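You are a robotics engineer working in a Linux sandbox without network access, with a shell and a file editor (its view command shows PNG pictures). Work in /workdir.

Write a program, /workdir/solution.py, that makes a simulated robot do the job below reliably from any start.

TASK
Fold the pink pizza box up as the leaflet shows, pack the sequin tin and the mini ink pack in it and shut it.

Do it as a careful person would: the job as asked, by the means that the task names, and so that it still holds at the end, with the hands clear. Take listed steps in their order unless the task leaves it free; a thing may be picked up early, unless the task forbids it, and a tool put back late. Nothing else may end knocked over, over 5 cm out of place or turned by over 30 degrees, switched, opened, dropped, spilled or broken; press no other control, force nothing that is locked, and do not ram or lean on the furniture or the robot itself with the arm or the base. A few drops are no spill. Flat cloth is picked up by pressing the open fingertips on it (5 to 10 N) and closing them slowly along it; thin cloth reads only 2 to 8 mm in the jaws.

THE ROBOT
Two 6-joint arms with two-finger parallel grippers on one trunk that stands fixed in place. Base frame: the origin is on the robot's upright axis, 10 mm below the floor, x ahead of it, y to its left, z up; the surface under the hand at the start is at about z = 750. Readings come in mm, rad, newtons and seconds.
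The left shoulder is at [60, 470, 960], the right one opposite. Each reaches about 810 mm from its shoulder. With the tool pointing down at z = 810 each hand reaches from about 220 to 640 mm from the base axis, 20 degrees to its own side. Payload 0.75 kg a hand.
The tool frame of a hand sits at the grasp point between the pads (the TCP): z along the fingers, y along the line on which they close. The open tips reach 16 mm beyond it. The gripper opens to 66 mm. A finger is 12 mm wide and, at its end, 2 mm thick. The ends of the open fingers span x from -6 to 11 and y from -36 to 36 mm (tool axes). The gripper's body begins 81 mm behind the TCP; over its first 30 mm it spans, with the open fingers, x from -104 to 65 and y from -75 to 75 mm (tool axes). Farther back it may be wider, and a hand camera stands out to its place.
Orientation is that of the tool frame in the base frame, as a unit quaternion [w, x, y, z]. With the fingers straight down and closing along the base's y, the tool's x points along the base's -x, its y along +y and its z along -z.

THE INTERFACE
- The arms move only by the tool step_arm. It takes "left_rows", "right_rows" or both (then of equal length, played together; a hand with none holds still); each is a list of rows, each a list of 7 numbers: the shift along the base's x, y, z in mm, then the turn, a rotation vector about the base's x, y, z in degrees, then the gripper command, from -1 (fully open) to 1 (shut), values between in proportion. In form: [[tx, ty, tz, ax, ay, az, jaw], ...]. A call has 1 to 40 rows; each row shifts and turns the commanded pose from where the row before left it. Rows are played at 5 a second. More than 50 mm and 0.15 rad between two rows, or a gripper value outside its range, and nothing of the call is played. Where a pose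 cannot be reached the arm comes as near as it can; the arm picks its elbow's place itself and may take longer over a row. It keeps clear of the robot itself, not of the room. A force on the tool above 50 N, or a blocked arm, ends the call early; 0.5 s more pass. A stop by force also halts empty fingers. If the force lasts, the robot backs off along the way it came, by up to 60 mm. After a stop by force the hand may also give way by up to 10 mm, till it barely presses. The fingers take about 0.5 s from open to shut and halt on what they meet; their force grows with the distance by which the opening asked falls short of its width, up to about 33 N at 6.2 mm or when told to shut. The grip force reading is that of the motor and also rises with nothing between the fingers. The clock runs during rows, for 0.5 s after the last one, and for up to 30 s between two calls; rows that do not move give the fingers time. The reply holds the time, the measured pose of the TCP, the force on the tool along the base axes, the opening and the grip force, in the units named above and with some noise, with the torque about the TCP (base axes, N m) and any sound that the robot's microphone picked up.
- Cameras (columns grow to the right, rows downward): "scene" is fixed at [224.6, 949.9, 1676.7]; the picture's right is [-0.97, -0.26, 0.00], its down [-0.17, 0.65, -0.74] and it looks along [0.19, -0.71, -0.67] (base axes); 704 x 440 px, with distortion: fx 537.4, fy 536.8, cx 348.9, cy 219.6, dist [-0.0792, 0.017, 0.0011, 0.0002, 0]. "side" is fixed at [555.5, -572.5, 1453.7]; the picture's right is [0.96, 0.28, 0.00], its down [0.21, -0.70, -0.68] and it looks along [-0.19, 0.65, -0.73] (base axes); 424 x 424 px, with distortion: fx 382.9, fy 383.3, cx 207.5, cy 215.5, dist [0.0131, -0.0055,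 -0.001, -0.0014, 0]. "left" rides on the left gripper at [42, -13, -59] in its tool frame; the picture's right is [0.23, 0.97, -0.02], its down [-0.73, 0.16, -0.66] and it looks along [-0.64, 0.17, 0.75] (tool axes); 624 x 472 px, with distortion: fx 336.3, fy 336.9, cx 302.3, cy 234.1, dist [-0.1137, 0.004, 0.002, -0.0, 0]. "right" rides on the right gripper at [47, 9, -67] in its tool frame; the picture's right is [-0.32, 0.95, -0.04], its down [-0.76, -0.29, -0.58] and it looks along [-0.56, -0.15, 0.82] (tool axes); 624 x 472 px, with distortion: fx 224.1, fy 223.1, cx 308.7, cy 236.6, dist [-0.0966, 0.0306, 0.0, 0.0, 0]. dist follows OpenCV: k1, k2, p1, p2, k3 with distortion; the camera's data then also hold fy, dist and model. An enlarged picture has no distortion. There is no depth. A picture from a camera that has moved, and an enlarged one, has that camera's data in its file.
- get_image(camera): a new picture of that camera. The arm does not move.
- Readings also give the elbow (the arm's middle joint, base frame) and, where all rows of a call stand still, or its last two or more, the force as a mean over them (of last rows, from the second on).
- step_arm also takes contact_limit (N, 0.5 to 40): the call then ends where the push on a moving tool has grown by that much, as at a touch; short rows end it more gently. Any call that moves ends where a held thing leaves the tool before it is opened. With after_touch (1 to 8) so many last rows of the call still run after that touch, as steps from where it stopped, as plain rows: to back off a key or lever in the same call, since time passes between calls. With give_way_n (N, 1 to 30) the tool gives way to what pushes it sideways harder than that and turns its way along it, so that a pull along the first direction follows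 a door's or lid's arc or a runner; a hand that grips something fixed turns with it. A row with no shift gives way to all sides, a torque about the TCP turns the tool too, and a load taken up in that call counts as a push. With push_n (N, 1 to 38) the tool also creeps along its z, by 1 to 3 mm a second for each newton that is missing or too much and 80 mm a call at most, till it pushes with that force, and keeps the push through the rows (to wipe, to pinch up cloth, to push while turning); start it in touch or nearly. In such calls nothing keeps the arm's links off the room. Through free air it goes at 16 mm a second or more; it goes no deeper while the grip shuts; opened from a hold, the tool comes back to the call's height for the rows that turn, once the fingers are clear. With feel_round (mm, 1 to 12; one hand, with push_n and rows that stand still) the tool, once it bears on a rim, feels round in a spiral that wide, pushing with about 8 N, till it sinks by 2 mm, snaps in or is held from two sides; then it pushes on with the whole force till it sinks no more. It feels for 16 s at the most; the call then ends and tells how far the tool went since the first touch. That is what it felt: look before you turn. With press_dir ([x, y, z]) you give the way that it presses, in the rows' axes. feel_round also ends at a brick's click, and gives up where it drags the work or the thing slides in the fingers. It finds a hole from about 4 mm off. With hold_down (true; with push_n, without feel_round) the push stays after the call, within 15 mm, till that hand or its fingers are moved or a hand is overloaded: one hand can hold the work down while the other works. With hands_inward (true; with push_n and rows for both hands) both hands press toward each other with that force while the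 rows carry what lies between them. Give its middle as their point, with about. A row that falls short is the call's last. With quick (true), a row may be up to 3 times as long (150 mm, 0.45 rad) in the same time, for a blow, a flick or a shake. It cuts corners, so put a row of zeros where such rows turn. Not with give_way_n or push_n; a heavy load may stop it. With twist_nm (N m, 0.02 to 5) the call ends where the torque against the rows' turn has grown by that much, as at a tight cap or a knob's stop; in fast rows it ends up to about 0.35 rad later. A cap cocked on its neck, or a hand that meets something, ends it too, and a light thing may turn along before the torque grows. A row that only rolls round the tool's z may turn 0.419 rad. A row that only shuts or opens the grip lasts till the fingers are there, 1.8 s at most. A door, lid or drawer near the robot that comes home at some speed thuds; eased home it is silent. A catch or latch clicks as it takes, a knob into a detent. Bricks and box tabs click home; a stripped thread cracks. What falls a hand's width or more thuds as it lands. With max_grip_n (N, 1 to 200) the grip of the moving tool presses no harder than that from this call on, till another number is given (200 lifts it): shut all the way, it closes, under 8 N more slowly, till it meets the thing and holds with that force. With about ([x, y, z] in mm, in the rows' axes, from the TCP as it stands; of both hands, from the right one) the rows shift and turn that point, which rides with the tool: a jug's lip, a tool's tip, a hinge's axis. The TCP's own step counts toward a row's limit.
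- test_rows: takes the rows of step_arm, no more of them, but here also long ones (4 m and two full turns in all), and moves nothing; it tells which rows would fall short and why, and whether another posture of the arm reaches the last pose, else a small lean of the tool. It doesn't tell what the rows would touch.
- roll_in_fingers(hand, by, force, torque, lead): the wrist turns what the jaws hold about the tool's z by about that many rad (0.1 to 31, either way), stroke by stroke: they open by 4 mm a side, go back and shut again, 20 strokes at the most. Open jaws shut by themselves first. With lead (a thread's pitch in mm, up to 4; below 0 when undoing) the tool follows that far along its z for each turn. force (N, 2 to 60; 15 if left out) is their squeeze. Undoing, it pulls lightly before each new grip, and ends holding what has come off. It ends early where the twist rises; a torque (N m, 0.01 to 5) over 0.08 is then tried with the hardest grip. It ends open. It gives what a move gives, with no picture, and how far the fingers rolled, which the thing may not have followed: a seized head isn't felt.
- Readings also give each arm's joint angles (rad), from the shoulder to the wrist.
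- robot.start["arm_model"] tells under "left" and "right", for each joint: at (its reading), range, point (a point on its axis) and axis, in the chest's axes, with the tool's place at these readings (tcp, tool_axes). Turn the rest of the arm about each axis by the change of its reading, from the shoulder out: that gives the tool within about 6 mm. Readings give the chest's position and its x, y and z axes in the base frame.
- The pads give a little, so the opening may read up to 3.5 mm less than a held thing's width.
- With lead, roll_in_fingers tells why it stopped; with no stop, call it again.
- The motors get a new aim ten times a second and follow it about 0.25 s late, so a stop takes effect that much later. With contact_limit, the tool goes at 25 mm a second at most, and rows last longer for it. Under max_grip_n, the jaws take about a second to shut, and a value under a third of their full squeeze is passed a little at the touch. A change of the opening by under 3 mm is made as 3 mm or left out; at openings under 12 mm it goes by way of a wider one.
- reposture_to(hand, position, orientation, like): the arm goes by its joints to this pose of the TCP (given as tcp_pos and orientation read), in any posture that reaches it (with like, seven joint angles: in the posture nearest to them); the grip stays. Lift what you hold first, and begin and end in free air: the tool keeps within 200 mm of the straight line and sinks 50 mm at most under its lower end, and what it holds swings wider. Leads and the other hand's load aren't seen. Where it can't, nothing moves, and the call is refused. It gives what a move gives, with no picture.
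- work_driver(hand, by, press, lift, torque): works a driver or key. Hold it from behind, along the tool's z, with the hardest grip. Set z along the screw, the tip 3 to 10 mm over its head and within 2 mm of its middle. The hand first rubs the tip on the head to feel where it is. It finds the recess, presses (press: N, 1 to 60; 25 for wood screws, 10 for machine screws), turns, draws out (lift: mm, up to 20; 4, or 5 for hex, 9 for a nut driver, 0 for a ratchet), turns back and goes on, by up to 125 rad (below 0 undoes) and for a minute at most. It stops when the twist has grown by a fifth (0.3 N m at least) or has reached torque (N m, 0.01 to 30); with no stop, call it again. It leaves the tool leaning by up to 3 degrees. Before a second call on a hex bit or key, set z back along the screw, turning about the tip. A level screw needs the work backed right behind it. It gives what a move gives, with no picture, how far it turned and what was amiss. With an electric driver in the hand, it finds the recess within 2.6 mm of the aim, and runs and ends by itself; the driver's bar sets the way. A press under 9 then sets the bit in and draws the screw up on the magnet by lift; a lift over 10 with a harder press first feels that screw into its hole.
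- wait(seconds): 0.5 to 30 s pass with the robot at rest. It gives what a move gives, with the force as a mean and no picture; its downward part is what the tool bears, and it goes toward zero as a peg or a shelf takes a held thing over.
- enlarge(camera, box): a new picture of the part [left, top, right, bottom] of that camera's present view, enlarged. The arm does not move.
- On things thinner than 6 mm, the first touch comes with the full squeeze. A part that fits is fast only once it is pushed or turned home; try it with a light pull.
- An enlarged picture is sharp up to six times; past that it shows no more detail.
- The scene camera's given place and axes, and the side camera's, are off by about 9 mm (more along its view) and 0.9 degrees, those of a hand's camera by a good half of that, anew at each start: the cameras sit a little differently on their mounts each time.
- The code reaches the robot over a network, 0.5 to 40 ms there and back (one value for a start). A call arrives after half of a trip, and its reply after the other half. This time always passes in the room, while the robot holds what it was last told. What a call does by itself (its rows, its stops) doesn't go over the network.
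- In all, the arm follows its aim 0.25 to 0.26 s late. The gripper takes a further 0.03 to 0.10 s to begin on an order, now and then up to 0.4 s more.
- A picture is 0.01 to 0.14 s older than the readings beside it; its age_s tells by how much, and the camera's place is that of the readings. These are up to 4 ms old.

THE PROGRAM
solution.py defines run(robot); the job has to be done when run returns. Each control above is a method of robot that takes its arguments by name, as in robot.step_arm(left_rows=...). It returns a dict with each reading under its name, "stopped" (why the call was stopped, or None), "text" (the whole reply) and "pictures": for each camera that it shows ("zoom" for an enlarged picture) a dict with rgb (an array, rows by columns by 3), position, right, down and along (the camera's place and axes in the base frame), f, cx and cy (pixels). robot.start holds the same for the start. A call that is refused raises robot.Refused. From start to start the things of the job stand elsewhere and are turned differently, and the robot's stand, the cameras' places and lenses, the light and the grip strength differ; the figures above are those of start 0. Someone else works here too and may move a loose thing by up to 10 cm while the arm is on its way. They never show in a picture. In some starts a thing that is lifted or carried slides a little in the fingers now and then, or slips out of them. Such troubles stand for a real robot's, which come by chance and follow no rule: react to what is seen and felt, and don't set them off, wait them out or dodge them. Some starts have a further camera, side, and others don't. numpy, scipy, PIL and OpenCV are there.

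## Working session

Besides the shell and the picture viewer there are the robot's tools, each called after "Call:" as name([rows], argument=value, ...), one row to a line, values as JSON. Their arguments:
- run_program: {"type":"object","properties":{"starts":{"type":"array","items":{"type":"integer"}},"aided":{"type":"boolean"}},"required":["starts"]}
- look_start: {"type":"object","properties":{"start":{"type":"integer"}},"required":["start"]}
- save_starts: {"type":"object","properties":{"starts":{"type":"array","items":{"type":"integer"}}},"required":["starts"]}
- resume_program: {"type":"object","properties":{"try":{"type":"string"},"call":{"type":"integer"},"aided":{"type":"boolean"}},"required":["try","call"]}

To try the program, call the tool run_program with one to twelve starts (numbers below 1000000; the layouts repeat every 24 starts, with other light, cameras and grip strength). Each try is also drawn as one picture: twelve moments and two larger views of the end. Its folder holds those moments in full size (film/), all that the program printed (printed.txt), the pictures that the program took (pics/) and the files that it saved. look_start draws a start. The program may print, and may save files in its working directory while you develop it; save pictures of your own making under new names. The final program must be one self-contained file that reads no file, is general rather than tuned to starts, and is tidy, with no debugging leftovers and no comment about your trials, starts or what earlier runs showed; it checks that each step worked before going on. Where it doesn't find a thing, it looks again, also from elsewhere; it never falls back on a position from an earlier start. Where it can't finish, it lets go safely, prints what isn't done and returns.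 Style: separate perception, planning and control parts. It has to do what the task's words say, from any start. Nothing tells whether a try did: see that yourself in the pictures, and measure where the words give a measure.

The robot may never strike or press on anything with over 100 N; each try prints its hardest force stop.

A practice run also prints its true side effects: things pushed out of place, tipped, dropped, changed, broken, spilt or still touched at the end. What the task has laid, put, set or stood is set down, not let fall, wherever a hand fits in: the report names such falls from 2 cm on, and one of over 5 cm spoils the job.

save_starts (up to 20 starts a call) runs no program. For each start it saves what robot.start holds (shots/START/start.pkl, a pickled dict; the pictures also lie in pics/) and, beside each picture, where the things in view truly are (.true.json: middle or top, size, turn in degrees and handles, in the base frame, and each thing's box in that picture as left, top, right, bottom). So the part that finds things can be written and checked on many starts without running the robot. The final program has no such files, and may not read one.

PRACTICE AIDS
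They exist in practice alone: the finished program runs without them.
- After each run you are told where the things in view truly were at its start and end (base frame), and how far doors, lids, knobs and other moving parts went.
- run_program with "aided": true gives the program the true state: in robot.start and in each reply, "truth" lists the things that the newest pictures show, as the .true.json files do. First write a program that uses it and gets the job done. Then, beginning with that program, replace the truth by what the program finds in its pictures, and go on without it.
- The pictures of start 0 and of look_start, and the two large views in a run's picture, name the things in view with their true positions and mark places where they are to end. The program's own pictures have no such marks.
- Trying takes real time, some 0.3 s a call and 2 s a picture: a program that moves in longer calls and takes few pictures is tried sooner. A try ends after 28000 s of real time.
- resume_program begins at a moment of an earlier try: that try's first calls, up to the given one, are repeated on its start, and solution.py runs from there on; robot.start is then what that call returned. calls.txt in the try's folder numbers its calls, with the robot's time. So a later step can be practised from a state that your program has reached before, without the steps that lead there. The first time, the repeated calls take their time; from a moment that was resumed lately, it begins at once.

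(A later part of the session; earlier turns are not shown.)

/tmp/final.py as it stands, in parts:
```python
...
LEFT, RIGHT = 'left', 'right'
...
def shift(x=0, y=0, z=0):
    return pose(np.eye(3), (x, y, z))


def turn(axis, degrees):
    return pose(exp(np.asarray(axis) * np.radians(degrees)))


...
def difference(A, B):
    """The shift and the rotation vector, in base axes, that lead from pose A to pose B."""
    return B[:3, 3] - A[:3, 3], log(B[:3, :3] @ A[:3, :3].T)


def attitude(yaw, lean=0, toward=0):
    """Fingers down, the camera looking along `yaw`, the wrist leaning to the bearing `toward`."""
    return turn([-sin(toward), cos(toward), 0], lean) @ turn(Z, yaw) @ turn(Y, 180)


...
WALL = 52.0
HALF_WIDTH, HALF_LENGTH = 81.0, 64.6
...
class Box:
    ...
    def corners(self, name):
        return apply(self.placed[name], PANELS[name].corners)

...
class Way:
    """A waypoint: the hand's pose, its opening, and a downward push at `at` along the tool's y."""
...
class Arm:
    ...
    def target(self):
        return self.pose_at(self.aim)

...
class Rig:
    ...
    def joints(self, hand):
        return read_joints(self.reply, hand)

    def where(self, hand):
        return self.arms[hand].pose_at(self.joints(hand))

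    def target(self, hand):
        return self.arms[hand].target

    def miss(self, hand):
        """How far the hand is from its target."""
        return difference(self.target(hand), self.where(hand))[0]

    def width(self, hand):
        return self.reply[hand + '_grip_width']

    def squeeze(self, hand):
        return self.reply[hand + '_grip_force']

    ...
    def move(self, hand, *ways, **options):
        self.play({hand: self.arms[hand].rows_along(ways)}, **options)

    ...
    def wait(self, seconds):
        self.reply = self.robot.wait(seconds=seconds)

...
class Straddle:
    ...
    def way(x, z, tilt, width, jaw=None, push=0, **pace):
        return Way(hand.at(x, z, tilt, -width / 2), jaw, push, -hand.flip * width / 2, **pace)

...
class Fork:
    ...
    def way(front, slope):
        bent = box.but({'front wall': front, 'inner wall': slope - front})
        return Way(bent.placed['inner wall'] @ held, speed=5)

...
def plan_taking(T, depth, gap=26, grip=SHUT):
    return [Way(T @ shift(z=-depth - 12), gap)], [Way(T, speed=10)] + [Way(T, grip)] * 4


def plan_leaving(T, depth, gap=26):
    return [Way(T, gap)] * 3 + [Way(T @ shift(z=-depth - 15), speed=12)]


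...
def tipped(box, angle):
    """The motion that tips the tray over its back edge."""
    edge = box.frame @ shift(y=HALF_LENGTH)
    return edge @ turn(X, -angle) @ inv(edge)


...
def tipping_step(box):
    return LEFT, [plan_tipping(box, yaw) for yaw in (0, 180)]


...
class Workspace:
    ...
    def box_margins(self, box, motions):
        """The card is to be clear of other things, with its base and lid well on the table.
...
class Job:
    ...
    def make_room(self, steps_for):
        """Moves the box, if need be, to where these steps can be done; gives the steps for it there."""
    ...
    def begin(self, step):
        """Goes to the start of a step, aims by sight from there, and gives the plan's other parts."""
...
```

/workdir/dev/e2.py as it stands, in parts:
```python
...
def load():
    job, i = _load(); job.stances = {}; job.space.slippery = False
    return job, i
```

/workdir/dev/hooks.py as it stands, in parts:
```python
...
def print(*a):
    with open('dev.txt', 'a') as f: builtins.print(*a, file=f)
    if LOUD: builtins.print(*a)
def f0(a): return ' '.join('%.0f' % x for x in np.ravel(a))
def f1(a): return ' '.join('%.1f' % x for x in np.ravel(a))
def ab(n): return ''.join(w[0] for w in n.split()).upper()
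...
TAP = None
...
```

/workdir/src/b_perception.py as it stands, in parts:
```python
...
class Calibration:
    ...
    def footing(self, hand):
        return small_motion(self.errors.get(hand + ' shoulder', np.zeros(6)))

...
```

View /workdir/dev/a.png

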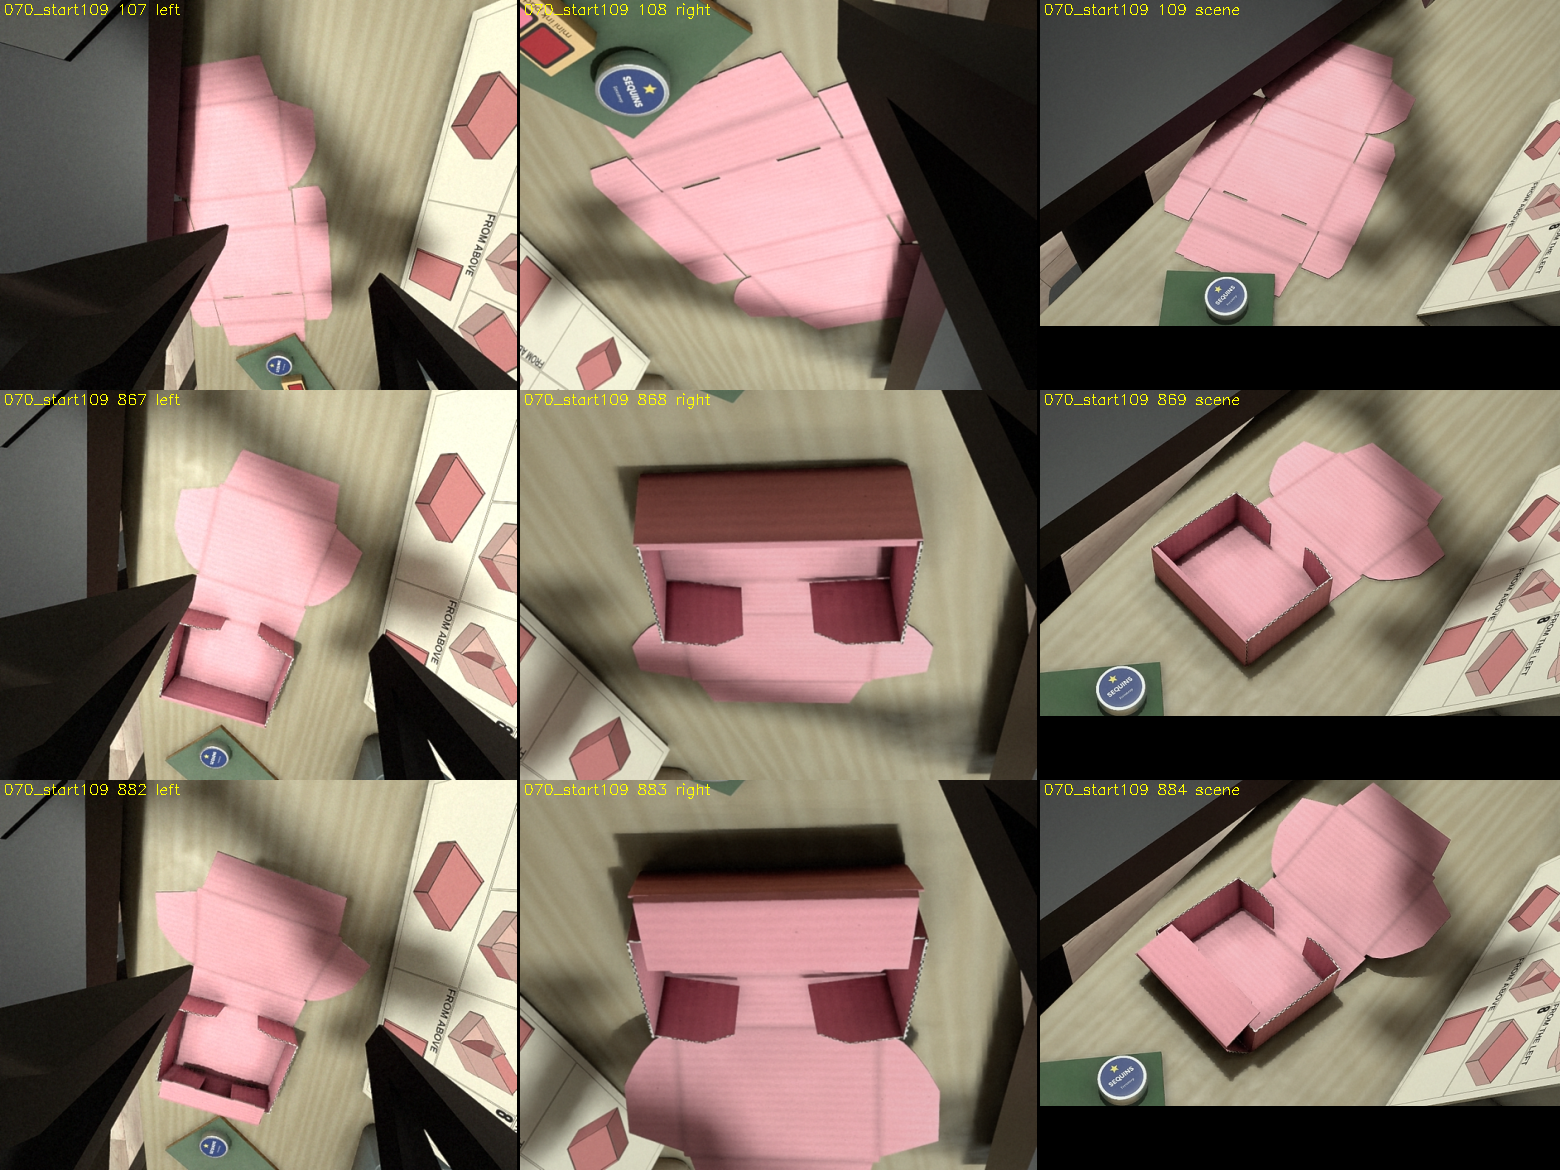

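```bash
cd /workdir/dev; cat > st.py <<'E'
"""state(run, call): a saved Job, offline"""
from common import *
import e_job
class U(pickle.Unpickler):
    def persistent_load(s,p): return getattr(e_job,p,None)
def state(run,call='*'):
    f=sorted(glob.glob(f'/workdir/runs/{run}/state{call}.pkl'),key=lambda f:int(f.split('state')[-1][:-4]))
    return [U(open(x,'rb')).load() for x in f]
E
python3 - <<'E'
from st import *
for d in sorted(glob.glob('/workdir/runs/070*')):
    S=state(d.split('/')[-1]); (job,i),T=S[4]
    b=job.box
    print(d[-8:],job.fix[:3,3].round(1),'footing',job.rig.arms['left'].footing[:3,3].round(1),'box',[round(b[k]) for k in('x','y','yaw')],'wing',b.corners('left lid wing')[:,0].min().round(),job.space.box_margins(b,np.eye(4)[None]).round(1))
E
sed -n '/^class Tracker/,/^class Eyes/p' ../src/b_perception.py
```

```text
start100 [12.4 -5.3 -0.3] footing [0. 0. 0.] box [359, 141, 3] wing 225.0 [50.3]
start101 [-4.3  0.2 -0.8] footing [0. 0. 0.] box [342, 167, 13] wing 175.0 [2.7]
start107 [ 2.6 -1.6 -0. ] footing [0. 0. 0.] box [380, 123, 13] wing 211.0 [39.4]
start108 [-2.1  2.5  1.7] footing [0. 0. 0.] box [375, 124, 6] wing 232.0 [4.]
start109 [-6.9  0.8  1.5] footing [0. 0. 0.] box [338, 141, 15] wing 164.0 [-7.2]
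start110 [-3.1 -3.  -1.1] footing [0. 0. 0.] box [394, 140, 12] wing 228.0 [56.5]
start111 [-1.6 -2.1 -0.8] footing [0. 0. 0.] box [351, 159, 20] wing 160.0 [-10.3]
start112 [ 0.7  0.9 -3.2] footing [0. 0. 0.] box [370, 157, 12] wing 205.0 [33.1]
start114 [-6.  -3.3 -2.2] footing [0. 0. 0.] box [366, 122, -4] wing 255.0 [15.3]
start115 [12.4  4.3  2.4] footing [0. 0. 0.] box [357, 138, 15] wing 182.0 [11.]
_start30 [-5.5  2.7  1.7] footing [0. 0. 0.] box [345, 136, 5] wing 205.0 [30.9]
_start32 [-3.1  0.3  0. ] footing [0. 0. 0.] box [373, 119, 4] wing 237.0 [23.8]
class Tracker:
    """Fits the half-folded box to views from calibrated cameras. Reaches and tolerances are in mm."""

    def __init__(self, views, calibration, pink_levels, near):
        self.sights, self.masks = [], []
        for view in views:
            T, (table, card) = calibration.camera(view), pink_levels[view.camera]
            view.least_drop = np.clip((card - table) / 2, FAINT_DROP, CLEAR_DROP)
            mask = np.clip(1.5 * (view.pink - (table + card) / 2) / view.least_drop, -1, 1) * (view.robot == 0)
            self.sights.append((view, T, view.focal[0] / np.linalg.norm(T[:3, 3] - near)))
            self.masks.append(mask[::4, ::4])

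    def overlap(self, corners):
        """How much more pink than other things there is in the silhouette."""
        total = 0
        for (view, T, scale), mask in zip(self.sights, self.masks):
            shape = np.zeros(mask.shape, np.uint8)
            for outline in np.split(view.project(T, corners).astype(np.int32), CORNER_COUNTS[:-1]):
                cv2.fillConvexPoly(shape, outline, 1, shift=2)
            total += mask[shape > 0].sum() / scale ** 2
        return total

    def slide(self, box):
        """Slides and turns the box onto the pink."""
        corners = apply(inv(box.frame), box.all_corners())
        moves = np.array([(x, y, a / 3) for x in (0, -1, 1) for y in (0, -1, 1) for a in (0, -1, 1)])
        place, step = np.array([box['x'], box['y'], box['yaw']]), 48
        while step > 2:
            best = np.argmax([self.overlap(apply(shift(x, y, box['z']) @ turn(Z, yaw), corners))
                              for x, y, yaw in place + step * moves])
            place, step = place + step * moves[best], step if best else step / 2
        return box.but(zip(('x', 'y', 'yaw'), place))

    def edges(self, box, reach, without):
        return [Edges(view, T, box, max(1, round(reach * scale)), without) for view, T, scale in self.sights]

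    def support(self, box, without=(), tolerance=1.5):
        """For each panel: how many of its edge points should show, and how many of them do."""
        expected = found = np.zeros(len(PANELS))
        for edges, (_, T, scale) in zip(self.edges(box, tolerance + 1, without), self.sights):
            closeness = np.exp(-0.5 * (edges.misses(T, box) / scale / tolerance) ** 2)
            expected = expected + np.bincount(edges.expected, minlength=len(PANELS))
            found = found + np.bincount(edges.panels, closeness, len(PANELS))
        return expected, found

    def evidence(self, box, without=(), tolerance=1.5):
        expected, found = self.support(box, without, tolerance)
        return found.sum() - 0.3 * expected.sum()

    def refine(self, box, spreads, reaches, without=()):
        """Adjusts the values named in `spreads` till the edges fit."""
        def changed(x):
            return box.but({key: box[key] + d for key, d in zip(spreads, x)})

        def residuals(x):
            moved = changed(x)
            return np.concatenate([soften(edges.misses(T, moved) / scale, max(0.8, reach / 4))
                                   * np.where(edges.outline, 1, 0.5)
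                                   for edges, (_, T, scale) in zip(found, self.sights)])

        x = np.zeros(len(spreads))
        for reach in reaches:
            found = self.edges(changed(x), reach, without)
            x = solve(residuals, list(spreads.values()), x)
        return changed(x)

    def align(self, box, without):
        """Shifts each camera by the little that makes its view agree with the box, for the arms have some play."""
        for i, (view, T, scale) in enumerate(self.sights):
            x = np.zeros(3)
            for reach in (6, 3):
                edges = Edges(view, shift(*x) @ T, box, max(1, round(reach * scale)), without)
                x = solve(lambda x: soften(edges.misses(shift(*x) @ T, box) / scale, reach / 4)[edges.outline],
                          (1, 1, 0.3), x)
            self.sights[i] = view, shift(*x) @ T, scale

    def scan(self, box, names, afresh):
        """Tries all angles of these creases from the base outward; afresh, without the panels still to come."""
        names = [name for name in HINGES if name in names]
        for i, name in enumerate(names):
            without = hanging_on(names[i + 1:]) if afresh else ()
            box = max((box.but({name: angle}) for angle in (box[name], *range(0, 125, 4))),
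                      key=lambda bent: self.evidence(bent, without, 2) - 0.3 * abs(bent[name] - box[name]))
            box = self.refine(box, {name: 3}, (3,), without)
        return box

    def locate(self, starts, without=()):
        """The place that fits best, searched from these."""
        starts = *starts, *map(self.slide, starts)
        return max((self.refine(start, PLACE_SPREADS, (16, 8, 4, 2), without) for start in starts),
                   key=lambda moved: self.evidence(moved, without))

    def relocate(self, box):
        """The box where it is now; a place far from the known one has to fit clearly better."""
        near, anywhere = self.refine(box, PLACE_SPREADS, (8, 4, 2)), self.locate([box])
        return anywhere if self.evidence(anywhere) > max(self.evidence(near), 0) + 30 else near

    def likeliest(self, guesses, loose):
        """The one of these boxes that fits best, once its place and its loose creases are adjusted."""
        spreads = {**PLACE_SPREADS, **dict.fromkeys(loose, 2)}
        return max((self.refine(self.locate([guess]), spreads, (6, 3, 2)) for guess in guesses), key=self.evidence)

    def track(self, box, expected, loose):
        """The box as it is now, and the share of its edges that show.

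        `expected` holds the values that the last action should have changed, `loose` the creases that can have moved.
        """
        def polish(box, without=()):
            return self.refine(box, {**PLACE_SPREADS, **dict.fromkeys(sorted(loose), 2)}, (6, 3, 2), without)

        angles = {name: expected[name] for name in HINGES if name in expected}
        unsure = hanging_on(angles)
        located = polish(self.locate([box.but(expected)] + [box] * ('x' in expected), unsure), unsure)
        self.align(located, unsure)
        guesses = [located.but(angles)] + [located.but({name: box[name] for name in angles})] * (len(angles) > 1)
        guesses += [self.scan(located, angles, True)] * (len(angles) > 1)
        guesses = [located.but(angles)] + [self.scan(guess, angles, False) for guess in guesses if angles]
        box = max(map(polish, guesses), key=lambda guess: self.evidence(guess) - 0.5 * sum(
            min(abs(guess[name] - angle), 30) for name, angle in angles.items()))
        amiss = [name for name, e, f in zip(PANELS, *self.support(box)) if f < 0.4 * e - 3]
        amiss = {*amiss, *(PANELS[name].parent for name in amiss)} & set(loose)
        if amiss:
            box = max((box, *(polish(self.scan(box, amiss, afresh)) for afresh in (False, True))),
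                      key=lambda guess: self.evidence(guess) + 5 * (guess is box))
        expected, found = self.support(box)
        return box, found.sum() / max(expected.sum(), 150)


class Eyes:
```

```bash
cd /workdir/dev; cat > tip_common.py <<'E'
RESUME=[('070_start107',672),('070_start109',857)]
def tline(job, tag):
    rig=job.rig; T=TAP.T; B=job.box.frame[:3,:3]; b=T['pink pizza box']
    print(TAP.n, tag, 'e', f0(B.T@rig.miss(LEFT)), 'r%.1f' % np.degrees(B.T@difference(rig.target(LEFT), rig.where(LEFT))[1])[0], 'F', f0(B.T@rig.reply['left_force']), 'w%.1f/%.0f'%(rig.width(LEFT),rig.squeeze(LEFT)), 'c', f0(B.T@(np.array(b['centre'])-job.c0)), 't%d'%b['tilt'], ' '.join('%s%.0f'%(ab(n),T[n]['now']) for n in ('front wall','wall top','back wall','lid')))
def trial(job, step_for):
    job.c0=np.array(TAP.T['pink pizza box']['centre'],float)
    step=job.make_room(lambda box:[step_for(box)])[0]
    job.c0=np.array(TAP.T['pink pizza box']['centre'],float)
    take,tip,back=job.begin(step); rig=job.rig
    rig.move(LEFT,*take); tline(job,'take')
    for i in (0,1,2,3,4,5,7,10,13,16):
        j={5:7,7:10,10:13,13:16,16:99}.get(i,i+1)
        rig.move(LEFT,*tip[i:j]); tline(job,'tip%d'%i)
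    rig.wait(12); tline(job,'held')
    for i in range(0,len(back),4):
        rig.move(LEFT,*back[i:i+4]); tline(job,'back%d'%i)
E
cat tip_common.py - <<'E' | ./x.sh
def main(robot):
    job,_=load(); trial(job, tipping_step)
E
```

```text
(no output)
```

Call:
resume_program(try="070_start107", call=672, aided=true)

```text
start 107: the program ran to its end; ended at 1355 s after 23 calls; force stops 0; side effects: none; picture: runs/071_start107/film.png
truly, at the start (base frame, mm): pink pizza box middle [389.0, 116.0, 734.0], turned -20.0 degrees; sequin tin middle [299.0, -220.0, 750.0], turned 43.0 degrees; pink pizza box inside top [389.0, 117.0, 735.0], turned -20.0 degrees; mini ink pack middle [403.0, -251.0, 750.0], turned -15.0 degrees; pink pizza box left side middle [288.0, 152.0, 734.0], turned to -0.0 degrees (shut 90.0, open 0.0); pink pizza box left back ear middle [319.0, 237.0, 734.0], turned to 0.0 degrees (shut 90.0, open 0.0); pink pizza box left front ear middle [257.0, 66.0, 734.0], turned to -0.0 degrees (shut 90.0, open 0.0); pink pizza box back wall middle [419.0, 201.0, 734.0], turned to -0.0 degrees (shut 90.0, open 0.0); pink pizza box front wall middle [358.0, 30.0, 734.0], turned to -0.0 degrees (shut 90.0, open 0.0); pink pizza box wall top middle [348.0, 4.0, 734.0], turned to -0.0 degrees (shut 90.0, open 0.0); small project board middle [349.0, -252.0, 737.0], turned -116.0 degrees; pink pizza box inner wall middle [339.0, -23.0, 734.0], turned to 0.0 degrees (shut 90.0, open 0.0); pink pizza box left lid wing middle [359.0, 319.0, 734.0], turned to 0.0 degrees (shut 90.0, open 0.0); pink pizza box right side middle [489.0, 79.0, 734.0], turned to -0.0 degrees (shut 90.0, open 0.0); pink pizza box lid middle [449.0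, 283.0, 734.0], turned to 0.0 degrees (shut 90.0, open 0.0); pink pizza box right back ear middle [520.0, 164.0, 734.0], turned to 0.0 degrees (shut 90.0, open 0.0)
truly, at the end (base frame, mm): pink pizza box middle [379.0, 115.0, 734.0], turned 13.0 degrees; sequin tin middle [299.0, -220.0, 750.0], turned 43.0 degrees; pink pizza box inside top [379.0, 116.0, 735.0], turned 13.0 degrees; mini ink pack middle [403.0, -251.0, 750.0], turned -15.0 degrees; pink pizza box wall top middle [394.0, 49.0, 788.0], turned to 51.4 degrees (shut 90.0, open 0.0); pink pizza box inner wall middle [389.0, 73.0, 778.0], turned to 71.3 degrees (shut 90.0, open 0.0); pink pizza box front wall middle [394.0, 50.0, 760.0], turned to 84.5 degrees (shut 90.0, open 0.0); pink pizza box right front ear middle [444.0, 66.0, 761.0], turned to 89.2 degrees (shut 90.0, open 0.0); pink pizza box left front ear middle [342.0, 42.0, 761.0], turned to 89.2 degrees (shut 90.0, open 0.0); pink pizza box right side middle [458.0, 134.0, 760.0], turned to 88.2 degrees (shut 90.0, open 0.0); pink pizza box left side middle [299.0, 96.0, 760.0], turned to 88.2 degrees (shut 90.0, open 0.0); pink pizza box left back ear middle [311.0, 164.0, 761.0], turned to 86.9 degrees (shut 90.0, open 0.0); pink pizza box right back ear middle [417.0, 190.0, 761.0], turned to 86.1 degrees (shut 90.0, open 0.0); pink pizza box back wall middle [359.0, 198.0, 750.0], turned to 36.9 degrees (shut 90.0, open 0.0); pink pizza box lid middle [343.0, 264.0, 804.0], turned to 2.1 degrees (shut 90.0, open 0.0); pink pizza box right lid wing middle [437.0, 289.0, 806.0], turned to 1.0 degrees (shut 90.0, open 0.0)
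truly, parts that move: pink pizza box left side turns from 90 (shut) to 0 (open) degrees: -0 at the start, -0 to 135.7 on the way, 88.2 at the end; pink pizza box left back ear turns from 90 (shut) to 0 (open) degrees: 0 at the start, -1 to 147.4 on the way, 86.9 at the end; pink pizza box left front ear turns from 90 (shut) to 0 (open) degrees: -0 at the start, -0.3 to 147.4 on the way, 89.2 at the end; pink pizza box back wall turns from 90 (shut) to 0 (open) degrees: -0 at the start, -1 to 86.7 on the way, 36.9 at the end; pink pizza box front wall turns from 90 (shut) to 0 (open) degrees: -0 at the start, -1.9 to 91.3 on the way, 84.5 at the end; pink pizza box wall top turns from 90 (shut) to 0 (open) degrees: -0 at the start, -4.5 to 94.5 on the way, 51.4 at the end; pink pizza box inner wall turns from 90 (shut) to 0 (open) degrees: 0 at the start, -3.2 to 130.2 on the way, 71.3 at the end; pink pizza box left lid wing turns from 90 (shut) to 0 (open) degrees: 0 at the start, 0 to 0.8 on the way, 0.7 at the end
```

```bash
cd /workdir; cat $(ls -d runs/07* | tail -1)/dev.txt
```

```text
678 take e -1 1 -2 r-0.2 F 1 -0 4 w5.9/12 c 1 -1 0 t0 FW90 WT93 BW-0 L0
679 tip0 e -1 1 -2 r-0.2 F 4 -7 9 w5.9/12 c 1 -1 0 t0 FW90 WT93 BW-0 L0
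680 tip1 e -3 5 -9 r1.2 F 7 -13 -4 w5.9/12 c -0 4 3 t2 FW90 WT93 BW2 L0
681 tip2 e -2 4 -8 r1.3 F 6 -13 -4 w5.9/12 c 0 5 10 t7 FW90 WT93 BW5 L2
682 tip3 e -4 4 -8 r1.2 F 7 -12 -3 w5.9/12 c -0 7 17 t11 FW90 WT93 BW6 L5
683 tip4 e -2 4 -7 r0.9 F 7 -11 -3 w6.3/12 c 0 10 23 t15 FW90 WT93 BW9 L6
684 tip5 e -4 2 -7 r0.6 F 7 -10 -4 w6.7/13 c -1 16 34 t23 FW90 WT93 BW13 L10
685 tip7 e -4 -3 0 r-0.3 F 4 -9 0 w7.4/15 c -2 26 53 t37 FW90 WT92 BW21 L16
686 tip10 e -1 -0 -3 r-0.6 F 0 -1 5 w5.9/12 c -2 37 55 t56 FW90 WT69 BW55 L3
687 tip13 e -1 -1 -1 r-0.6 F 1 -1 7 w6.3/12 c -1 53 61 t71 FW90 WT69 BW71 L3
688 tip16 e -0 -2 2 r-0.9 F -7 3 11 w6.3/12 c -1 69 65 t86 FW90 WT69 BW86 L3
689 held e 0 -0 1 r-1.1 F -6 3 12 w6.3/12 c -1 69 65 t87 FW90 WT69 BW87 L3
690 back0 e 3 -2 3 r-1.5 F -1 2 -8 w5.9/11 c 3 48 66 t75 FW90 WT69 BW72 L2
691 back4 e 0 -3 2 r-1.2 F 0 1 -7 w5.5/11 c 1 25 56 t56 FW90 WT68 BW54 L2
692 back8 e -1 -3 1 r-0.7 F -5 7 2 w5.5/11 c -0 7 40 t36 FW90 WT67 BW37 L2
693 back12 e -1 -1 0 r-0.2 F -6 9 1 w5.5/11 c -1 -1 19 t16 FW90 WT67 BW36 L2
694 back16 e -1 1 -0 r0.1 F -6 12 4 w25.9/0 c 0 -3 0 t0 FW88 WT61 BW36 L2
695 back20 e -0 -1 -1 r-0.1 F 1 -0 -6 w25.5/0 c 1 -9 0 t0 FW84 WT51 BW37 L2
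```

```bash
cd /workdir/dev; cat tip_common.py - <<'E' | ./x.sh
def plan_tipping(box, yaw, peak=91, depth=43):
    start = box.frame @ shift(0, 2.4 - HALF_LENGTH, WALL - depth) @ attitude(yaw)
    tip = [Way(tipped(box, a) @ start, push=3) for a in np.linspace(0, peak, 19)]
    return (*plan_taking(start, depth, grip=3.6), tip, [Way(way.T) for way in tip[::-1]] + plan_leaving(start, depth))
def main(robot):
    job,_=load(); trial(job, tipping_step)
E
```

```text
(no output)
```

Call:
resume_program(try="070_start107", call=672, aided=true)

```text
start 107: the program ran to its end; ended at 1356 s after 23 calls; force stops 0; side effects: swap box front is still touched; picture: runs/072_start107/film.png
truly, at the start (base frame, mm): pink pizza box middle [389.0, 116.0, 734.0], turned -20.0 degrees; sequin tin middle [299.0, -220.0, 750.0], turned 43.0 degrees; pink pizza box inside top [389.0, 117.0, 735.0], turned -20.0 degrees; mini ink pack middle [403.0, -251.0, 750.0], turned -15.0 degrees; pink pizza box left side middle [288.0, 152.0, 734.0], turned to -0.0 degrees (shut 90.0, open 0.0); pink pizza box left back ear middle [319.0, 237.0, 734.0], turned to 0.0 degrees (shut 90.0, open 0.0); pink pizza box left front ear middle [257.0, 66.0, 734.0], turned to -0.0 degrees (shut 90.0, open 0.0); pink pizza box back wall middle [419.0, 201.0, 734.0], turned to -0.0 degrees (shut 90.0, open 0.0); pink pizza box front wall middle [358.0, 30.0, 734.0], turned to -0.0 degrees (shut 90.0, open 0.0); pink pizza box wall top middle [348.0, 4.0, 734.0], turned to -0.0 degrees (shut 90.0, open 0.0); small project board middle [349.0, -252.0, 737.0], turned -116.0 degrees; pink pizza box inner wall middle [339.0, -23.0, 734.0], turned to 0.0 degrees (shut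 90.0, open 0.0); pink pizza box left lid wing middle [359.0, 319.0, 734.0], turned to 0.0 degrees (shut 90.0, open 0.0); pink pizza box right side middle [489.0, 79.0, 734.0], turned to -0.0 degrees (shut 90.0, open 0.0); pink pizza box lid middle [449.0, 283.0, 734.0], turned to 0.0 degrees (shut 90.0, open 0.0); pink pizza box right back ear middle [520.0, 164.0, 734.0], turned to 0.0 degrees (shut 90.0, open 0.0)
truly, at the end (base frame, mm): pink pizza box middle [380.0, 107.0, 746.0], turned 13.0 degrees; sequin tin middle [299.0, -220.0, 750.0], turned 43.0 degrees; pink pizza box inside top [380.0, 108.0, 747.0], turned 13.0 degrees; mini ink pack middle [403.0, -251.0, 750.0], turned -15.0 degrees; pink pizza box wall top middle [393.0, 52.0, 811.0], turned to 51.6 degrees (shut 90.0, open 0.0); pink pizza box inner wall middle [388.0, 73.0, 796.0], turned to 71.6 degrees (shut 90.0, open 0.0); pink pizza box front wall middle [394.0, 47.0, 784.0], turned to 84.5 degrees (shut 90.0, open 0.0); pink pizza box left front ear middle [342.0, 40.0, 783.0], turned to 89.2 degrees (shut 90.0, open 0.0); pink pizza box right side middle [459.0, 130.0, 772.0], turned to 88.3 degrees (shut 90.0, open 0.0); pink pizza box left side middle [299.0, 93.0, 772.0], turned to 88.3 degrees (shut 90.0, open 0.0); pink pizza box right back ear middle [417.0, 185.0, 760.0], turned to 86.2 degrees (shut 90.0, open 0.0); pink pizza box left back ear middle [312.0, 160.0, 760.0], turned to 86.9 degrees (shut 90.0, open 0.0); pink pizza box back wall middle [360.0, 192.0, 745.0], turned to 35.8 degrees (shut 90.0, open 0.0); pink pizza box lid middle [342.0, 268.0, 784.0], turned to 1.4 degrees (shut 90.0, open 0.0); pink pizza box right lid wing middle [436.0, 293.0, 786.0], turned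 to 1.0 degrees (shut 90.0, open 0.0); pink pizza box left lid wing middle [247.0, 248.0, 786.0], turned to 0.7 degrees (shut 90.0, open 0.0)
truly, parts that move: pink pizza box left side turns from 90 (shut) to 0 (open) degrees: -0 at the start, -0 to 89.6 on the way, 88.3 at the end; pink pizza box left back ear turns from 90 (shut) to 0 (open) degrees: 0 at the start, 0 to 89.5 on the way, 86.9 at the end; pink pizza box left front ear turns from 90 (shut) to 0 (open) degrees: -0 at the start, -0 to 90 on the way, 89.2 at the end; pink pizza box back wall turns from 90 (shut) to 0 (open) degrees: -0 at the start, -0 to 87.5 on the way, 35.8 at the end; pink pizza box front wall turns from 90 (shut) to 0 (open) degrees: -0 at the start, -0 to 90.5 on the way, 84.5 at the end; pink pizza box wall top turns from 90 (shut) to 0 (open) degrees: -0 at the start, -0 to 93 on the way, 51.6 at the end; pink pizza box inner wall turns from 90 (shut) to 0 (open) degrees: 0 at the start, 0 to 105.5 on the way, 71.6 at the end; pink pizza box left lid wing turns from 90 (shut) to 0 (open) degrees: 0 at the start, 0 to 0.7 on the way, 0.7 at the end
```

```bash
cd /workdir; cat $(ls -d runs/07* | tail -1)/dev.txt
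```

```text
678 take e -2 1 -4 r0.1 F 1 -0 3 w5.9/10 c 0 0 0 t0 FW90 WT93 BW0 L-0
679 tip0 e -2 1 -4 r0.1 F 4 -6 9 w5.9/10 c 0 0 0 t0 FW90 WT93 BW0 L-0
680 tip1 e -3 4 -8 r0.7 F 7 -13 -5 w5.5/13 c 1 4 4 t3 FW90 WT93 BW2 L1
681 tip2 e -2 4 -9 r1.0 F 7 -12 -5 w5.9/12 c 0 5 10 t7 FW90 WT93 BW5 L2
682 tip3 e -3 5 -8 r0.9 F 5 -11 -5 w5.9/12 c -0 8 18 t11 FW90 WT93 BW6 L5
683 tip4 e -2 5 -9 r0.9 F 7 -10 -4 w5.9/12 c 1 11 23 t15 FW90 WT93 BW8 L7
684 tip5 e -4 2 -8 r0.8 F 6 -10 -5 w6.3/13 c -1 17 35 t23 FW90 WT93 BW12 L11
685 tip7 e -5 -2 -1 r-0.5 F 5 -8 -0 w7.0/14 c -2 25 54 t38 FW90 WT91 BW22 L15
686 tip10 e -1 -0 -3 r-0.4 F -0 -2 5 w5.9/14 c -1 39 57 t57 FW90 WT76 BW54 L2
687 tip13 e -1 -1 -3 r-0.2 F -0 -2 6 w5.9/13 c -1 54 62 t72 FW90 WT76 BW72 L2
688 tip16 e -0 -1 1 r-0.8 F -6 3 10 w5.9/14 c 0 71 65 t87 FW90 WT76 BW87 L2
689 held e -0 -0 -0 r-0.8 F -5 2 10 w5.9/13 c 0 71 65 t88 FW90 WT76 BW88 L2
690 back0 e 3 -2 2 r-1.6 F -2 2 -8 w5.5/13 c 3 50 66 t75 FW90 WT76 BW72 L3
691 back4 e 1 -3 1 r-1.2 F -0 1 -7 w5.5/11 c 1 26 56 t56 FW90 WT76 BW53 L3
692 back8 e -1 -3 1 r-1.0 F -4 6 2 w5.5/11 c 0 9 40 t37 FW90 WT75 BW37 L2
693 back12 e -2 -1 -2 r-0.2 F -6 9 2 w5.5/11 c -1 0 19 t16 FW90 WT75 BW37 L2
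694 back16 e -0 1 -1 r0.0 F -5 12 3 w25.9/0 c 0 -8 0 t0 FW89 WT65 BW36 L1
695 back20 e -1 -1 -2 r0.2 F 0 -0 -6 w25.5/0 c 0 -17 12 t10 FW84 WT52 BW36 L1
```

```bash
cd /workdir/dev; cat tip_common.py - <<'E' | ./x.sh
def plan_tipping(box, yaw, peak=91, depth=30, slide=32):
    start = box.frame @ shift(0, 2.4 - HALF_LENGTH, WALL - depth) @ attitude(yaw)
    angles = np.linspace(0, peak, 19); ahead = slide * box.frame[:3, 1]
    tip = [Way(shift(*ahead * min(1, a / 70)) @ tipped(box, a) @ start, push=3) for a in angles]
    back = [Way(shift(*ahead) @ tipped(box, a) @ start) for a in angles[::-1]]
    return (*plan_taking(start, depth, grip=3.6), tip, back + plan_leaving(back[-1].T, depth))
def main(robot):
    job,_=load(); trial(job, tipping_step)
E
```

```text
(no output)
```

Call:
resume_program(try="070_start107", call=672, aided=true)

```text
start 107: the program ran to its end; ended at 1354 s after 23 calls; force stops 0; side effects: none; picture: runs/073_start107/film.png
truly, at the start (base frame, mm): pink pizza box middle [389.0, 116.0, 734.0], turned -20.0 degrees; sequin tin middle [299.0, -220.0, 750.0], turned 43.0 degrees; pink pizza box inside top [389.0, 117.0, 735.0], turned -20.0 degrees; mini ink pack middle [403.0, -251.0, 750.0], turned -15.0 degrees; pink pizza box left side middle [288.0, 152.0, 734.0], turned to -0.0 degrees (shut 90.0, open 0.0); pink pizza box left back ear middle [319.0, 237.0, 734.0], turned to 0.0 degrees (shut 90.0, open 0.0); pink pizza box left front ear middle [257.0, 66.0, 734.0], turned to -0.0 degrees (shut 90.0, open 0.0); pink pizza box back wall middle [419.0, 201.0, 734.0], turned to -0.0 degrees (shut 90.0, open 0.0); pink pizza box front wall middle [358.0, 30.0, 734.0], turned to -0.0 degrees (shut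 90.0, open 0.0); pink pizza box wall top middle [348.0, 4.0, 734.0], turned to -0.0 degrees (shut 90.0, open 0.0); small project board middle [349.0, -252.0, 737.0], turned -116.0 degrees; pink pizza box inner wall middle [339.0, -23.0, 734.0], turned to 0.0 degrees (shut 90.0, open 0.0); pink pizza box left lid wing middle [359.0, 319.0, 734.0], turned to 0.0 degrees (shut 90.0, open 0.0); pink pizza box right side middle [489.0, 79.0, 734.0], turned to -0.0 degrees (shut 90.0, open 0.0); pink pizza box lid middle [449.0, 283.0, 734.0], turned to 0.0 degrees (shut 90.0, open 0.0); pink pizza box right back ear middle [520.0, 164.0, 734.0], turned to 0.0 degrees (shut 90.0, open 0.0)
truly, at the end (base frame, mm): pink pizza box middle [372.0, 144.0, 734.0], turned 13.0 degrees; sequin tin middle [299.0, -220.0, 750.0], turned 43.0 degrees; pink pizza box inside top [372.0, 145.0, 735.0], turned 13.0 degrees; mini ink pack middle [403.0, -251.0, 750.0], turned -15.0 degrees; pink pizza box wall top middle [388.0, 78.0, 788.0], turned to 51.3 degrees (shut 90.0, open 0.0); pink pizza box inner wall middle [382.0, 102.0, 778.0], turned to 71.2 degrees (shut 90.0, open 0.0); pink pizza box front wall middle [388.0, 79.0, 760.0], turned to 84.4 degrees (shut 90.0, open 0.0); pink pizza box left front ear middle [336.0, 71.0, 761.0], turned to 89.2 degrees (shut 90.0, open 0.0); pink pizza box right side middle [452.0, 163.0, 760.0], turned to 88.2 degrees (shut 90.0, open 0.0); pink pizza box left side middle [293.0, 125.0, 760.0], turned to 88.2 degrees (shut 90.0, open 0.0); pink pizza box left back ear middle [305.0, 193.0, 761.0], turned to 86.8 degrees (shut 90.0, open 0.0); pink pizza box right back ear middle [410.0, 219.0, 761.0], turned to 86.1 degrees (shut 90.0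, open 0.0); pink pizza box back wall middle [353.0, 226.0, 751.0], turned to 39.5 degrees (shut 90.0, open 0.0); pink pizza box lid middle [337.0, 290.0, 808.0], turned to 2.4 degrees (shut 90.0, open 0.0); pink pizza box right lid wing middle [431.0, 315.0, 811.0], turned to 1.0 degrees (shut 90.0, open 0.0); pink pizza box left lid wing middle [242.0, 270.0, 811.0], turned to 0.7 degrees (shut 90.0, open 0.0)
truly, parts that move: pink pizza box left side turns from 90 (shut) to 0 (open) degrees: -0 at the start, -0 to 89.6 on the way, 88.2 at the end; pink pizza box left back ear turns from 90 (shut) to 0 (open) degrees: 0 at the start, 0 to 90.1 on the way, 86.8 at the end; pink pizza box left front ear turns from 90 (shut) to 0 (open) degrees: -0 at the start, -0 to 90 on the way, 89.2 at the end; pink pizza box back wall turns from 90 (shut) to 0 (open) degrees: -0 at the start, -0 to 90.5 on the way, 39.5 at the end; pink pizza box front wall turns from 90 (shut) to 0 (open) degrees: -0 at the start, -0 to 90.5 on the way, 84.4 at the end; pink pizza box wall top turns from 90 (shut) to 0 (open) degrees: -0 at the start, -0 to 93 on the way, 51.3 at the end; pink pizza box inner wall turns from 90 (shut) to 0 (open) degrees: 0 at the start, 0 to 117.1 on the way, 71.2 at the end; pink pizza box left lid wing turns from 90 (shut) to 0 (open) degrees: 0 at the start, 0 to 0.7 on the way, 0.7 at the end
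```

```bash
cd /workdir; cat $(ls -d runs/07* | tail -1)/dev.txt
```

```text
678 take e -2 0 -1 r-0.2 F 5 -7 9 w5.9/12 c 1 -2 0 t0 FW90 WT93 BW-0 L-0
679 tip0 e -2 0 -1 r-0.2 F 4 -6 11 w5.9/12 c 1 -2 0 t0 FW90 WT93 BW-0 L-0
680 tip1 e -3 4 -8 r0.9 F 7 -13 -4 w5.9/12 c -1 5 3 t2 FW90 WT93 BW2 L0
681 tip2 e -2 3 -7 r1.1 F 6 -12 -5 w5.9/12 c 0 9 10 t7 FW90 WT93 BW5 L2
682 tip3 e -3 3 -6 r0.9 F 5 -11 -4 w5.9/13 c -1 15 17 t11 FW90 WT93 BW6 L5
683 tip4 e -3 4 -8 r1.1 F 7 -10 -4 w6.3/13 c -1 20 22 t14 FW90 WT93 BW8 L6
684 tip5 e -4 1 -7 r0.6 F 6 -10 -4 w6.7/14 c -1 29 34 t23 FW90 WT93 BW13 L10
685 tip7 e -4 -4 2 r-0.7 F 5 -9 -0 w7.0/14 c -2 44 53 t37 FW90 WT91 BW22 L16
686 tip10 e -2 -3 0 r-0.4 F -0 -3 5 w5.9/12 c -2 59 57 t59 FW90 WT63 BW57 L3
687 tip13 e -1 -2 0 r-0.6 F -0 -3 8 w5.5/11 c -1 77 63 t76 FW90 WT63 BW76 L3
688 tip16 e 0 -2 0 r-0.6 F -6 1 9 w5.5/12 c -1 95 65 t91 FW90 WT63 BW90 L2
689 held e 0 -0 0 r-0.9 F -7 -0 9 w5.5/12 c -1 95 66 t91 FW90 WT63 BW90 L2
690 back0 e 2 -3 2 r-1.1 F -2 2 -8 w5.5/12 c 1 77 65 t75 FW90 WT63 BW73 L2
691 back4 e 1 -3 2 r-1.2 F 0 1 -7 w5.5/11 c 1 56 55 t56 FW90 WT63 BW54 L2
692 back8 e -1 -4 1 r-0.8 F -5 6 3 w5.5/11 c -0 38 38 t36 FW90 WT63 BW38 L2
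693 back12 e -2 -2 1 r-0.5 F -6 9 2 w5.5/11 c -1 30 18 t16 FW90 WT63 BW38 L2
694 back16 e -1 1 -0 r-0.2 F -6 11 2 w25.5/0 c 1 29 0 t0 FW89 WT62 BW39 L2
695 back20 e 0 -2 -1 r0.0 F 1 -1 -6 w25.5/0 c 1 20 0 t0 FW84 WT51 BW40 L2
```

```bash
cd /workdir/dev; cat tip_common.py - <<'E' | ./x.sh
def plan_tipping(box, yaw, peak=91, depth=30, slide=24):
    start = box.frame @ shift(0, 2.4 - HALF_LENGTH, WALL - depth) @ attitude(yaw)
    angles = np.linspace(0, peak, 19); ahead = slide * box.frame[:3, 1]
    def led(a): return box.frame @ shift(0, 2.4 - HALF_LENGTH, WALL - depth) @ turn(X, -np.interp(a, (0, 20, 45, 91), (1, 6, 6, 0))) @ attitude(yaw)
    tip = [Way(shift(*ahead * min(1, a / 60)) @ tipped(box, a) @ led(a), push=3) for a in angles]
    back = [Way(shift(*ahead) @ tipped(box, a) @ start) for a in angles[::-1]]
    return (*plan_taking(start, depth, grip=5), tip, back + plan_leaving(back[-1].T, depth))
def main(robot):
    job,_=load(); trial(job, tipping_step)
E
```

```text
(no output)
```

Call:
resume_program(try="070_start107", call=672, aided=true)

```text
start 107: the program ran to its end; ended at 1357 s after 23 calls; force stops 0; side effects: none; picture: runs/074_start107/film.png
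truly, at the start (base frame, mm): pink pizza box middle [389.0, 116.0, 734.0], turned -20.0 degrees; sequin tin middle [299.0, -220.0, 750.0], turned 43.0 degrees; pink pizza box inside top [389.0, 117.0, 735.0], turned -20.0 degrees; mini ink pack middle [403.0, -251.0, 750.0], turned -15.0 degrees; pink pizza box left side middle [288.0, 152.0, 734.0], turned to -0.0 degrees (shut 90.0, open 0.0); pink pizza box left back ear middle [319.0, 237.0, 734.0], turned to 0.0 degrees (shut 90.0, open 0.0); pink pizza box left front ear middle [257.0, 66.0, 734.0], turned to -0.0 degrees (shut 90.0, open 0.0); pink pizza box back wall middle [419.0, 201.0, 734.0], turned to -0.0 degrees (shut 90.0, open 0.0); pink pizza box front wall middle [358.0, 30.0, 734.0], turned to -0.0 degrees (shut 90.0, open 0.0); pink pizza box wall top middle [348.0, 4.0, 734.0], turned to -0.0 degrees (shut 90.0, open 0.0); small project board middle [349.0, -252.0, 737.0], turned -116.0 degrees; pink pizza box inner wall middle [339.0, -23.0, 734.0], turned to 0.0 degrees (shut 90.0, open 0.0); pink pizza box left lid wing middle [359.0, 319.0, 734.0], turned to 0.0 degrees (shut 90.0, open 0.0); pink pizza box right side middle [489.0, 79.0, 734.0], turned to -0.0 degrees (shut 90.0, open 0.0); pink pizza box lid middle [449.0, 283.0, 734.0], turned to 0.0 degrees (shut 90.0, open 0.0); pink pizza box right back ear middle [520.0, 164.0, 734.0], turned to 0.0 degrees (shut 90.0, open 0.0)
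truly, at the end (base frame, mm): pink pizza box middle [372.0, 145.0, 734.0], turned 13.0 degrees; sequin tin middle [299.0, -220.0, 750.0], turned 43.0 degrees; pink pizza box inside top [371.0, 146.0, 735.0], turned 13.0 degrees; mini ink pack middle [403.0, -251.0, 750.0], turned -15.0 degrees; pink pizza box wall top middle [386.0, 84.0, 787.0], turned to 76.8 degrees (shut 90.0, open 0.0); pink pizza box inner wall middle [385.0, 86.0, 762.0], turned to 103.5 degrees (shut 90.0, open 0.0); pink pizza box front wall middle [386.0, 82.0, 760.0], turned to 89.7 degrees (shut 90.0, open 0.0); pink pizza box left front ear middle [335.0, 72.0, 760.0], turned to 89.6 degrees (shut 90.0, open 0.0); pink pizza box right side middle [451.0, 163.0, 760.0], turned to 88.8 degrees (shut 90.0, open 0.0); pink pizza box left side middle [293.0, 127.0, 760.0], turned to 89.6 degrees (shut 90.0, open 0.0); pink pizza box right back ear middle [410.0, 219.0, 760.0], turned to 86.2 degrees (shut 90.0, open 0.0); pink pizza box left back ear middle [305.0, 195.0, 760.0], turned to 87.0 degrees (shut 90.0, open 0.0); pink pizza box back wall middle [352.0, 228.0, 750.0], turned to 38.6 degrees (shut 90.0, open 0.0); pink pizza box lid middle [337.0, 294.0, 805.0], turned to -0.3 degrees (shut 90.0, open 0.0); pink pizza box right lid wing middle [431.0, 318.0, 807.0], turned to 1.0 degrees (shut 90.0, open 0.0); pink pizza box left lid wing middle [242.0, 275.0, 807.0], turned to 0.7 degrees (shut 90.0, open 0.0)
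truly, parts that move: pink pizza box left side turns from 90 (shut) to 0 (open) degrees: -0 at the start, -0 to 89.6 on the way, 89.6 at the end; pink pizza box left back ear turns from 90 (shut) to 0 (open) degrees: 0 at the start, 0 to 90.1 on the way, 87 at the end; pink pizza box left front ear turns from 90 (shut) to 0 (open) degrees: -0 at the start, -0 to 90 on the way, 89.6 at the end; pink pizza box back wall turns from 90 (shut) to 0 (open) degrees: -0 at the start, -0 to 90.5 on the way, 38.6 at the end; pink pizza box front wall turns from 90 (shut) to 0 (open) degrees: -0 at the start, -0 to 90.5 on the way, 89.7 at the end; pink pizza box wall top turns from 90 (shut) to 0 (open) degrees: -0 at the start, -0 to 93 on the way, 76.8 at the end; pink pizza box inner wall turns from 90 (shut) to 0 (open) degrees: 0 at the start, 0 to 103.5 on the way, 103.5 at the end; pink pizza box left lid wing turns from 90 (shut) to 0 (open) degrees: 0 at the start, 0 to 0.7 on the way, 0.7 at the end
```

```bash
cd /workdir; cat $(ls -d runs/07* | tail -1)/dev.txt
```

```text
678 take e -2 1 -2 r-0.0 F 2 -1 4 w6.3/5 c 0 0 0 t0 FW90 WT93 BW-0 L-0
679 tip0 e -1 3 -5 r0.1 F 5 -13 -3 w5.9/6 c 1 1 0 t0 FW90 WT93 BW0 L-0
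680 tip1 e -2 4 -7 r0.8 F 6 -12 -4 w6.3/7 c 0 5 4 t3 FW90 WT93 BW3 L0
681 tip2 e -3 3 -8 r0.9 F 6 -11 -5 w6.7/8 c 1 9 10 t7 FW90 WT93 BW5 L2
682 tip3 e -3 4 -7 r0.9 F 7 -10 -4 w7.0/9 c -1 15 17 t12 FW90 WT93 BW7 L5
683 tip4 e -3 3 -6 r0.7 F 5 -10 -2 w7.0/12 c -0 17 23 t17 FW90 WT93 BW14 L4
684 tip5 e -3 -2 -2 r-0.0 F 5 -10 -2 w7.4/12 c -1 22 37 t28 FW90 WT93 BW20 L8
685 tip7 e -3 -7 7 r-1.4 F 6 -11 2 w7.4/12 c -1 34 56 t44 FW90 WT80 BW32 L12
686 tip10 e -2 -2 0 r-1.0 F -0 -4 7 w5.9/6 c -2 53 58 t63 FW90 WT77 BW63 L-0
687 tip13 e -1 -2 -0 r-0.8 F 0 -2 7 w5.9/6 c -1 69 63 t78 FW90 WT77 BW78 L-0
688 tip16 e -0 -2 1 r-0.8 F -7 -1 11 w6.3/6 c -1 87 67 t93 FW90 WT77 BW90 L2
689 held e -1 -2 1 r-1.1 F -7 -1 10 w6.3/6 c -1 87 67 t93 FW90 WT77 BW90 L3
690 back0 e 3 -2 3 r-1.4 F -1 2 -8 w5.9/6 c 2 71 66 t76 FW90 WT77 BW74 L2
691 back4 e 0 -3 1 r-1.4 F -0 0 -8 w5.9/6 c 0 49 55 t56 FW90 WT77 BW55 L1
692 back8 e -1 -3 -0 r-1.0 F -5 7 3 w5.9/6 c -1 32 39 t37 FW90 WT77 BW39 L-0
693 back12 e -1 -1 -1 r-0.3 F -6 8 1 w5.9/6 c -1 24 18 t16 FW90 WT77 BW38 L-0
694 back16 e -1 0 -1 r-0.1 F -6 11 2 w26.3/0 c 1 21 0 t0 FW90 WT77 BW39 L-0
695 back20 e 0 -1 -1 r0.2 F 0 -1 -6 w26.3/0 c 1 21 0 t0 FW90 WT77 BW39 L-0
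```

```bash
cd /workdir/dev; cat tip_common.py - <<'E' | ./x.sh
def plan_tipping(box, yaw, peak=89, depth=30, slide=24):
    start = box.frame @ shift(0, 2.4 - HALF_LENGTH, WALL - depth) @ attitude(yaw)
    angles = np.linspace(0, peak, 19); ahead = slide * box.frame[:3, 1]
    def led(a): return box.frame @ shift(0, 2.4 - HALF_LENGTH, WALL - depth) @ turn(X, -np.interp(a, (0, 20, 45, 89), (1, 6, 6, 0))) @ attitude(yaw)
    tip = [Way(shift(*ahead * min(1, a / 60)) @ tipped(box, a) @ led(a), push=np.interp(a, (20, 35, 60, 80), (3, 12, 12, 5))) for a in angles]
    back = [Way(shift(*ahead) @ tipped(box, a) @ start) for a in angles[::-1]]
    return (*plan_taking(start, depth, grip=5.2), tip, back + plan_leaving(back[-1].T, depth))
def main(robot):
    job,_=load(); rig=job.rig
    step=job.make_room(lambda box:[tipping_step(box)])[0]
    job.c0=np.array(TAP.T['pink pizza box']['centre'],float)
    take,tip,back=job.begin(step)
    rig.move(LEFT,*take,*tip[:3]); tline(job,'take')
    for i in range(3,14):
        rig.move(LEFT,tip[i]); tline(job,'tip%d q'%i+f1(np.degrees(rig.arms[LEFT].aim[1:3]))+' d'+f1(np.degrees(rig.joints(LEFT)-rig.arms[LEFT].aim)))
    rig.move(LEFT,*tip[14:]); rig.wait(12); tline(job,'held')
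    rig.move(LEFT,*back); tline(job,'back')
E
```

```text
(no output)
```

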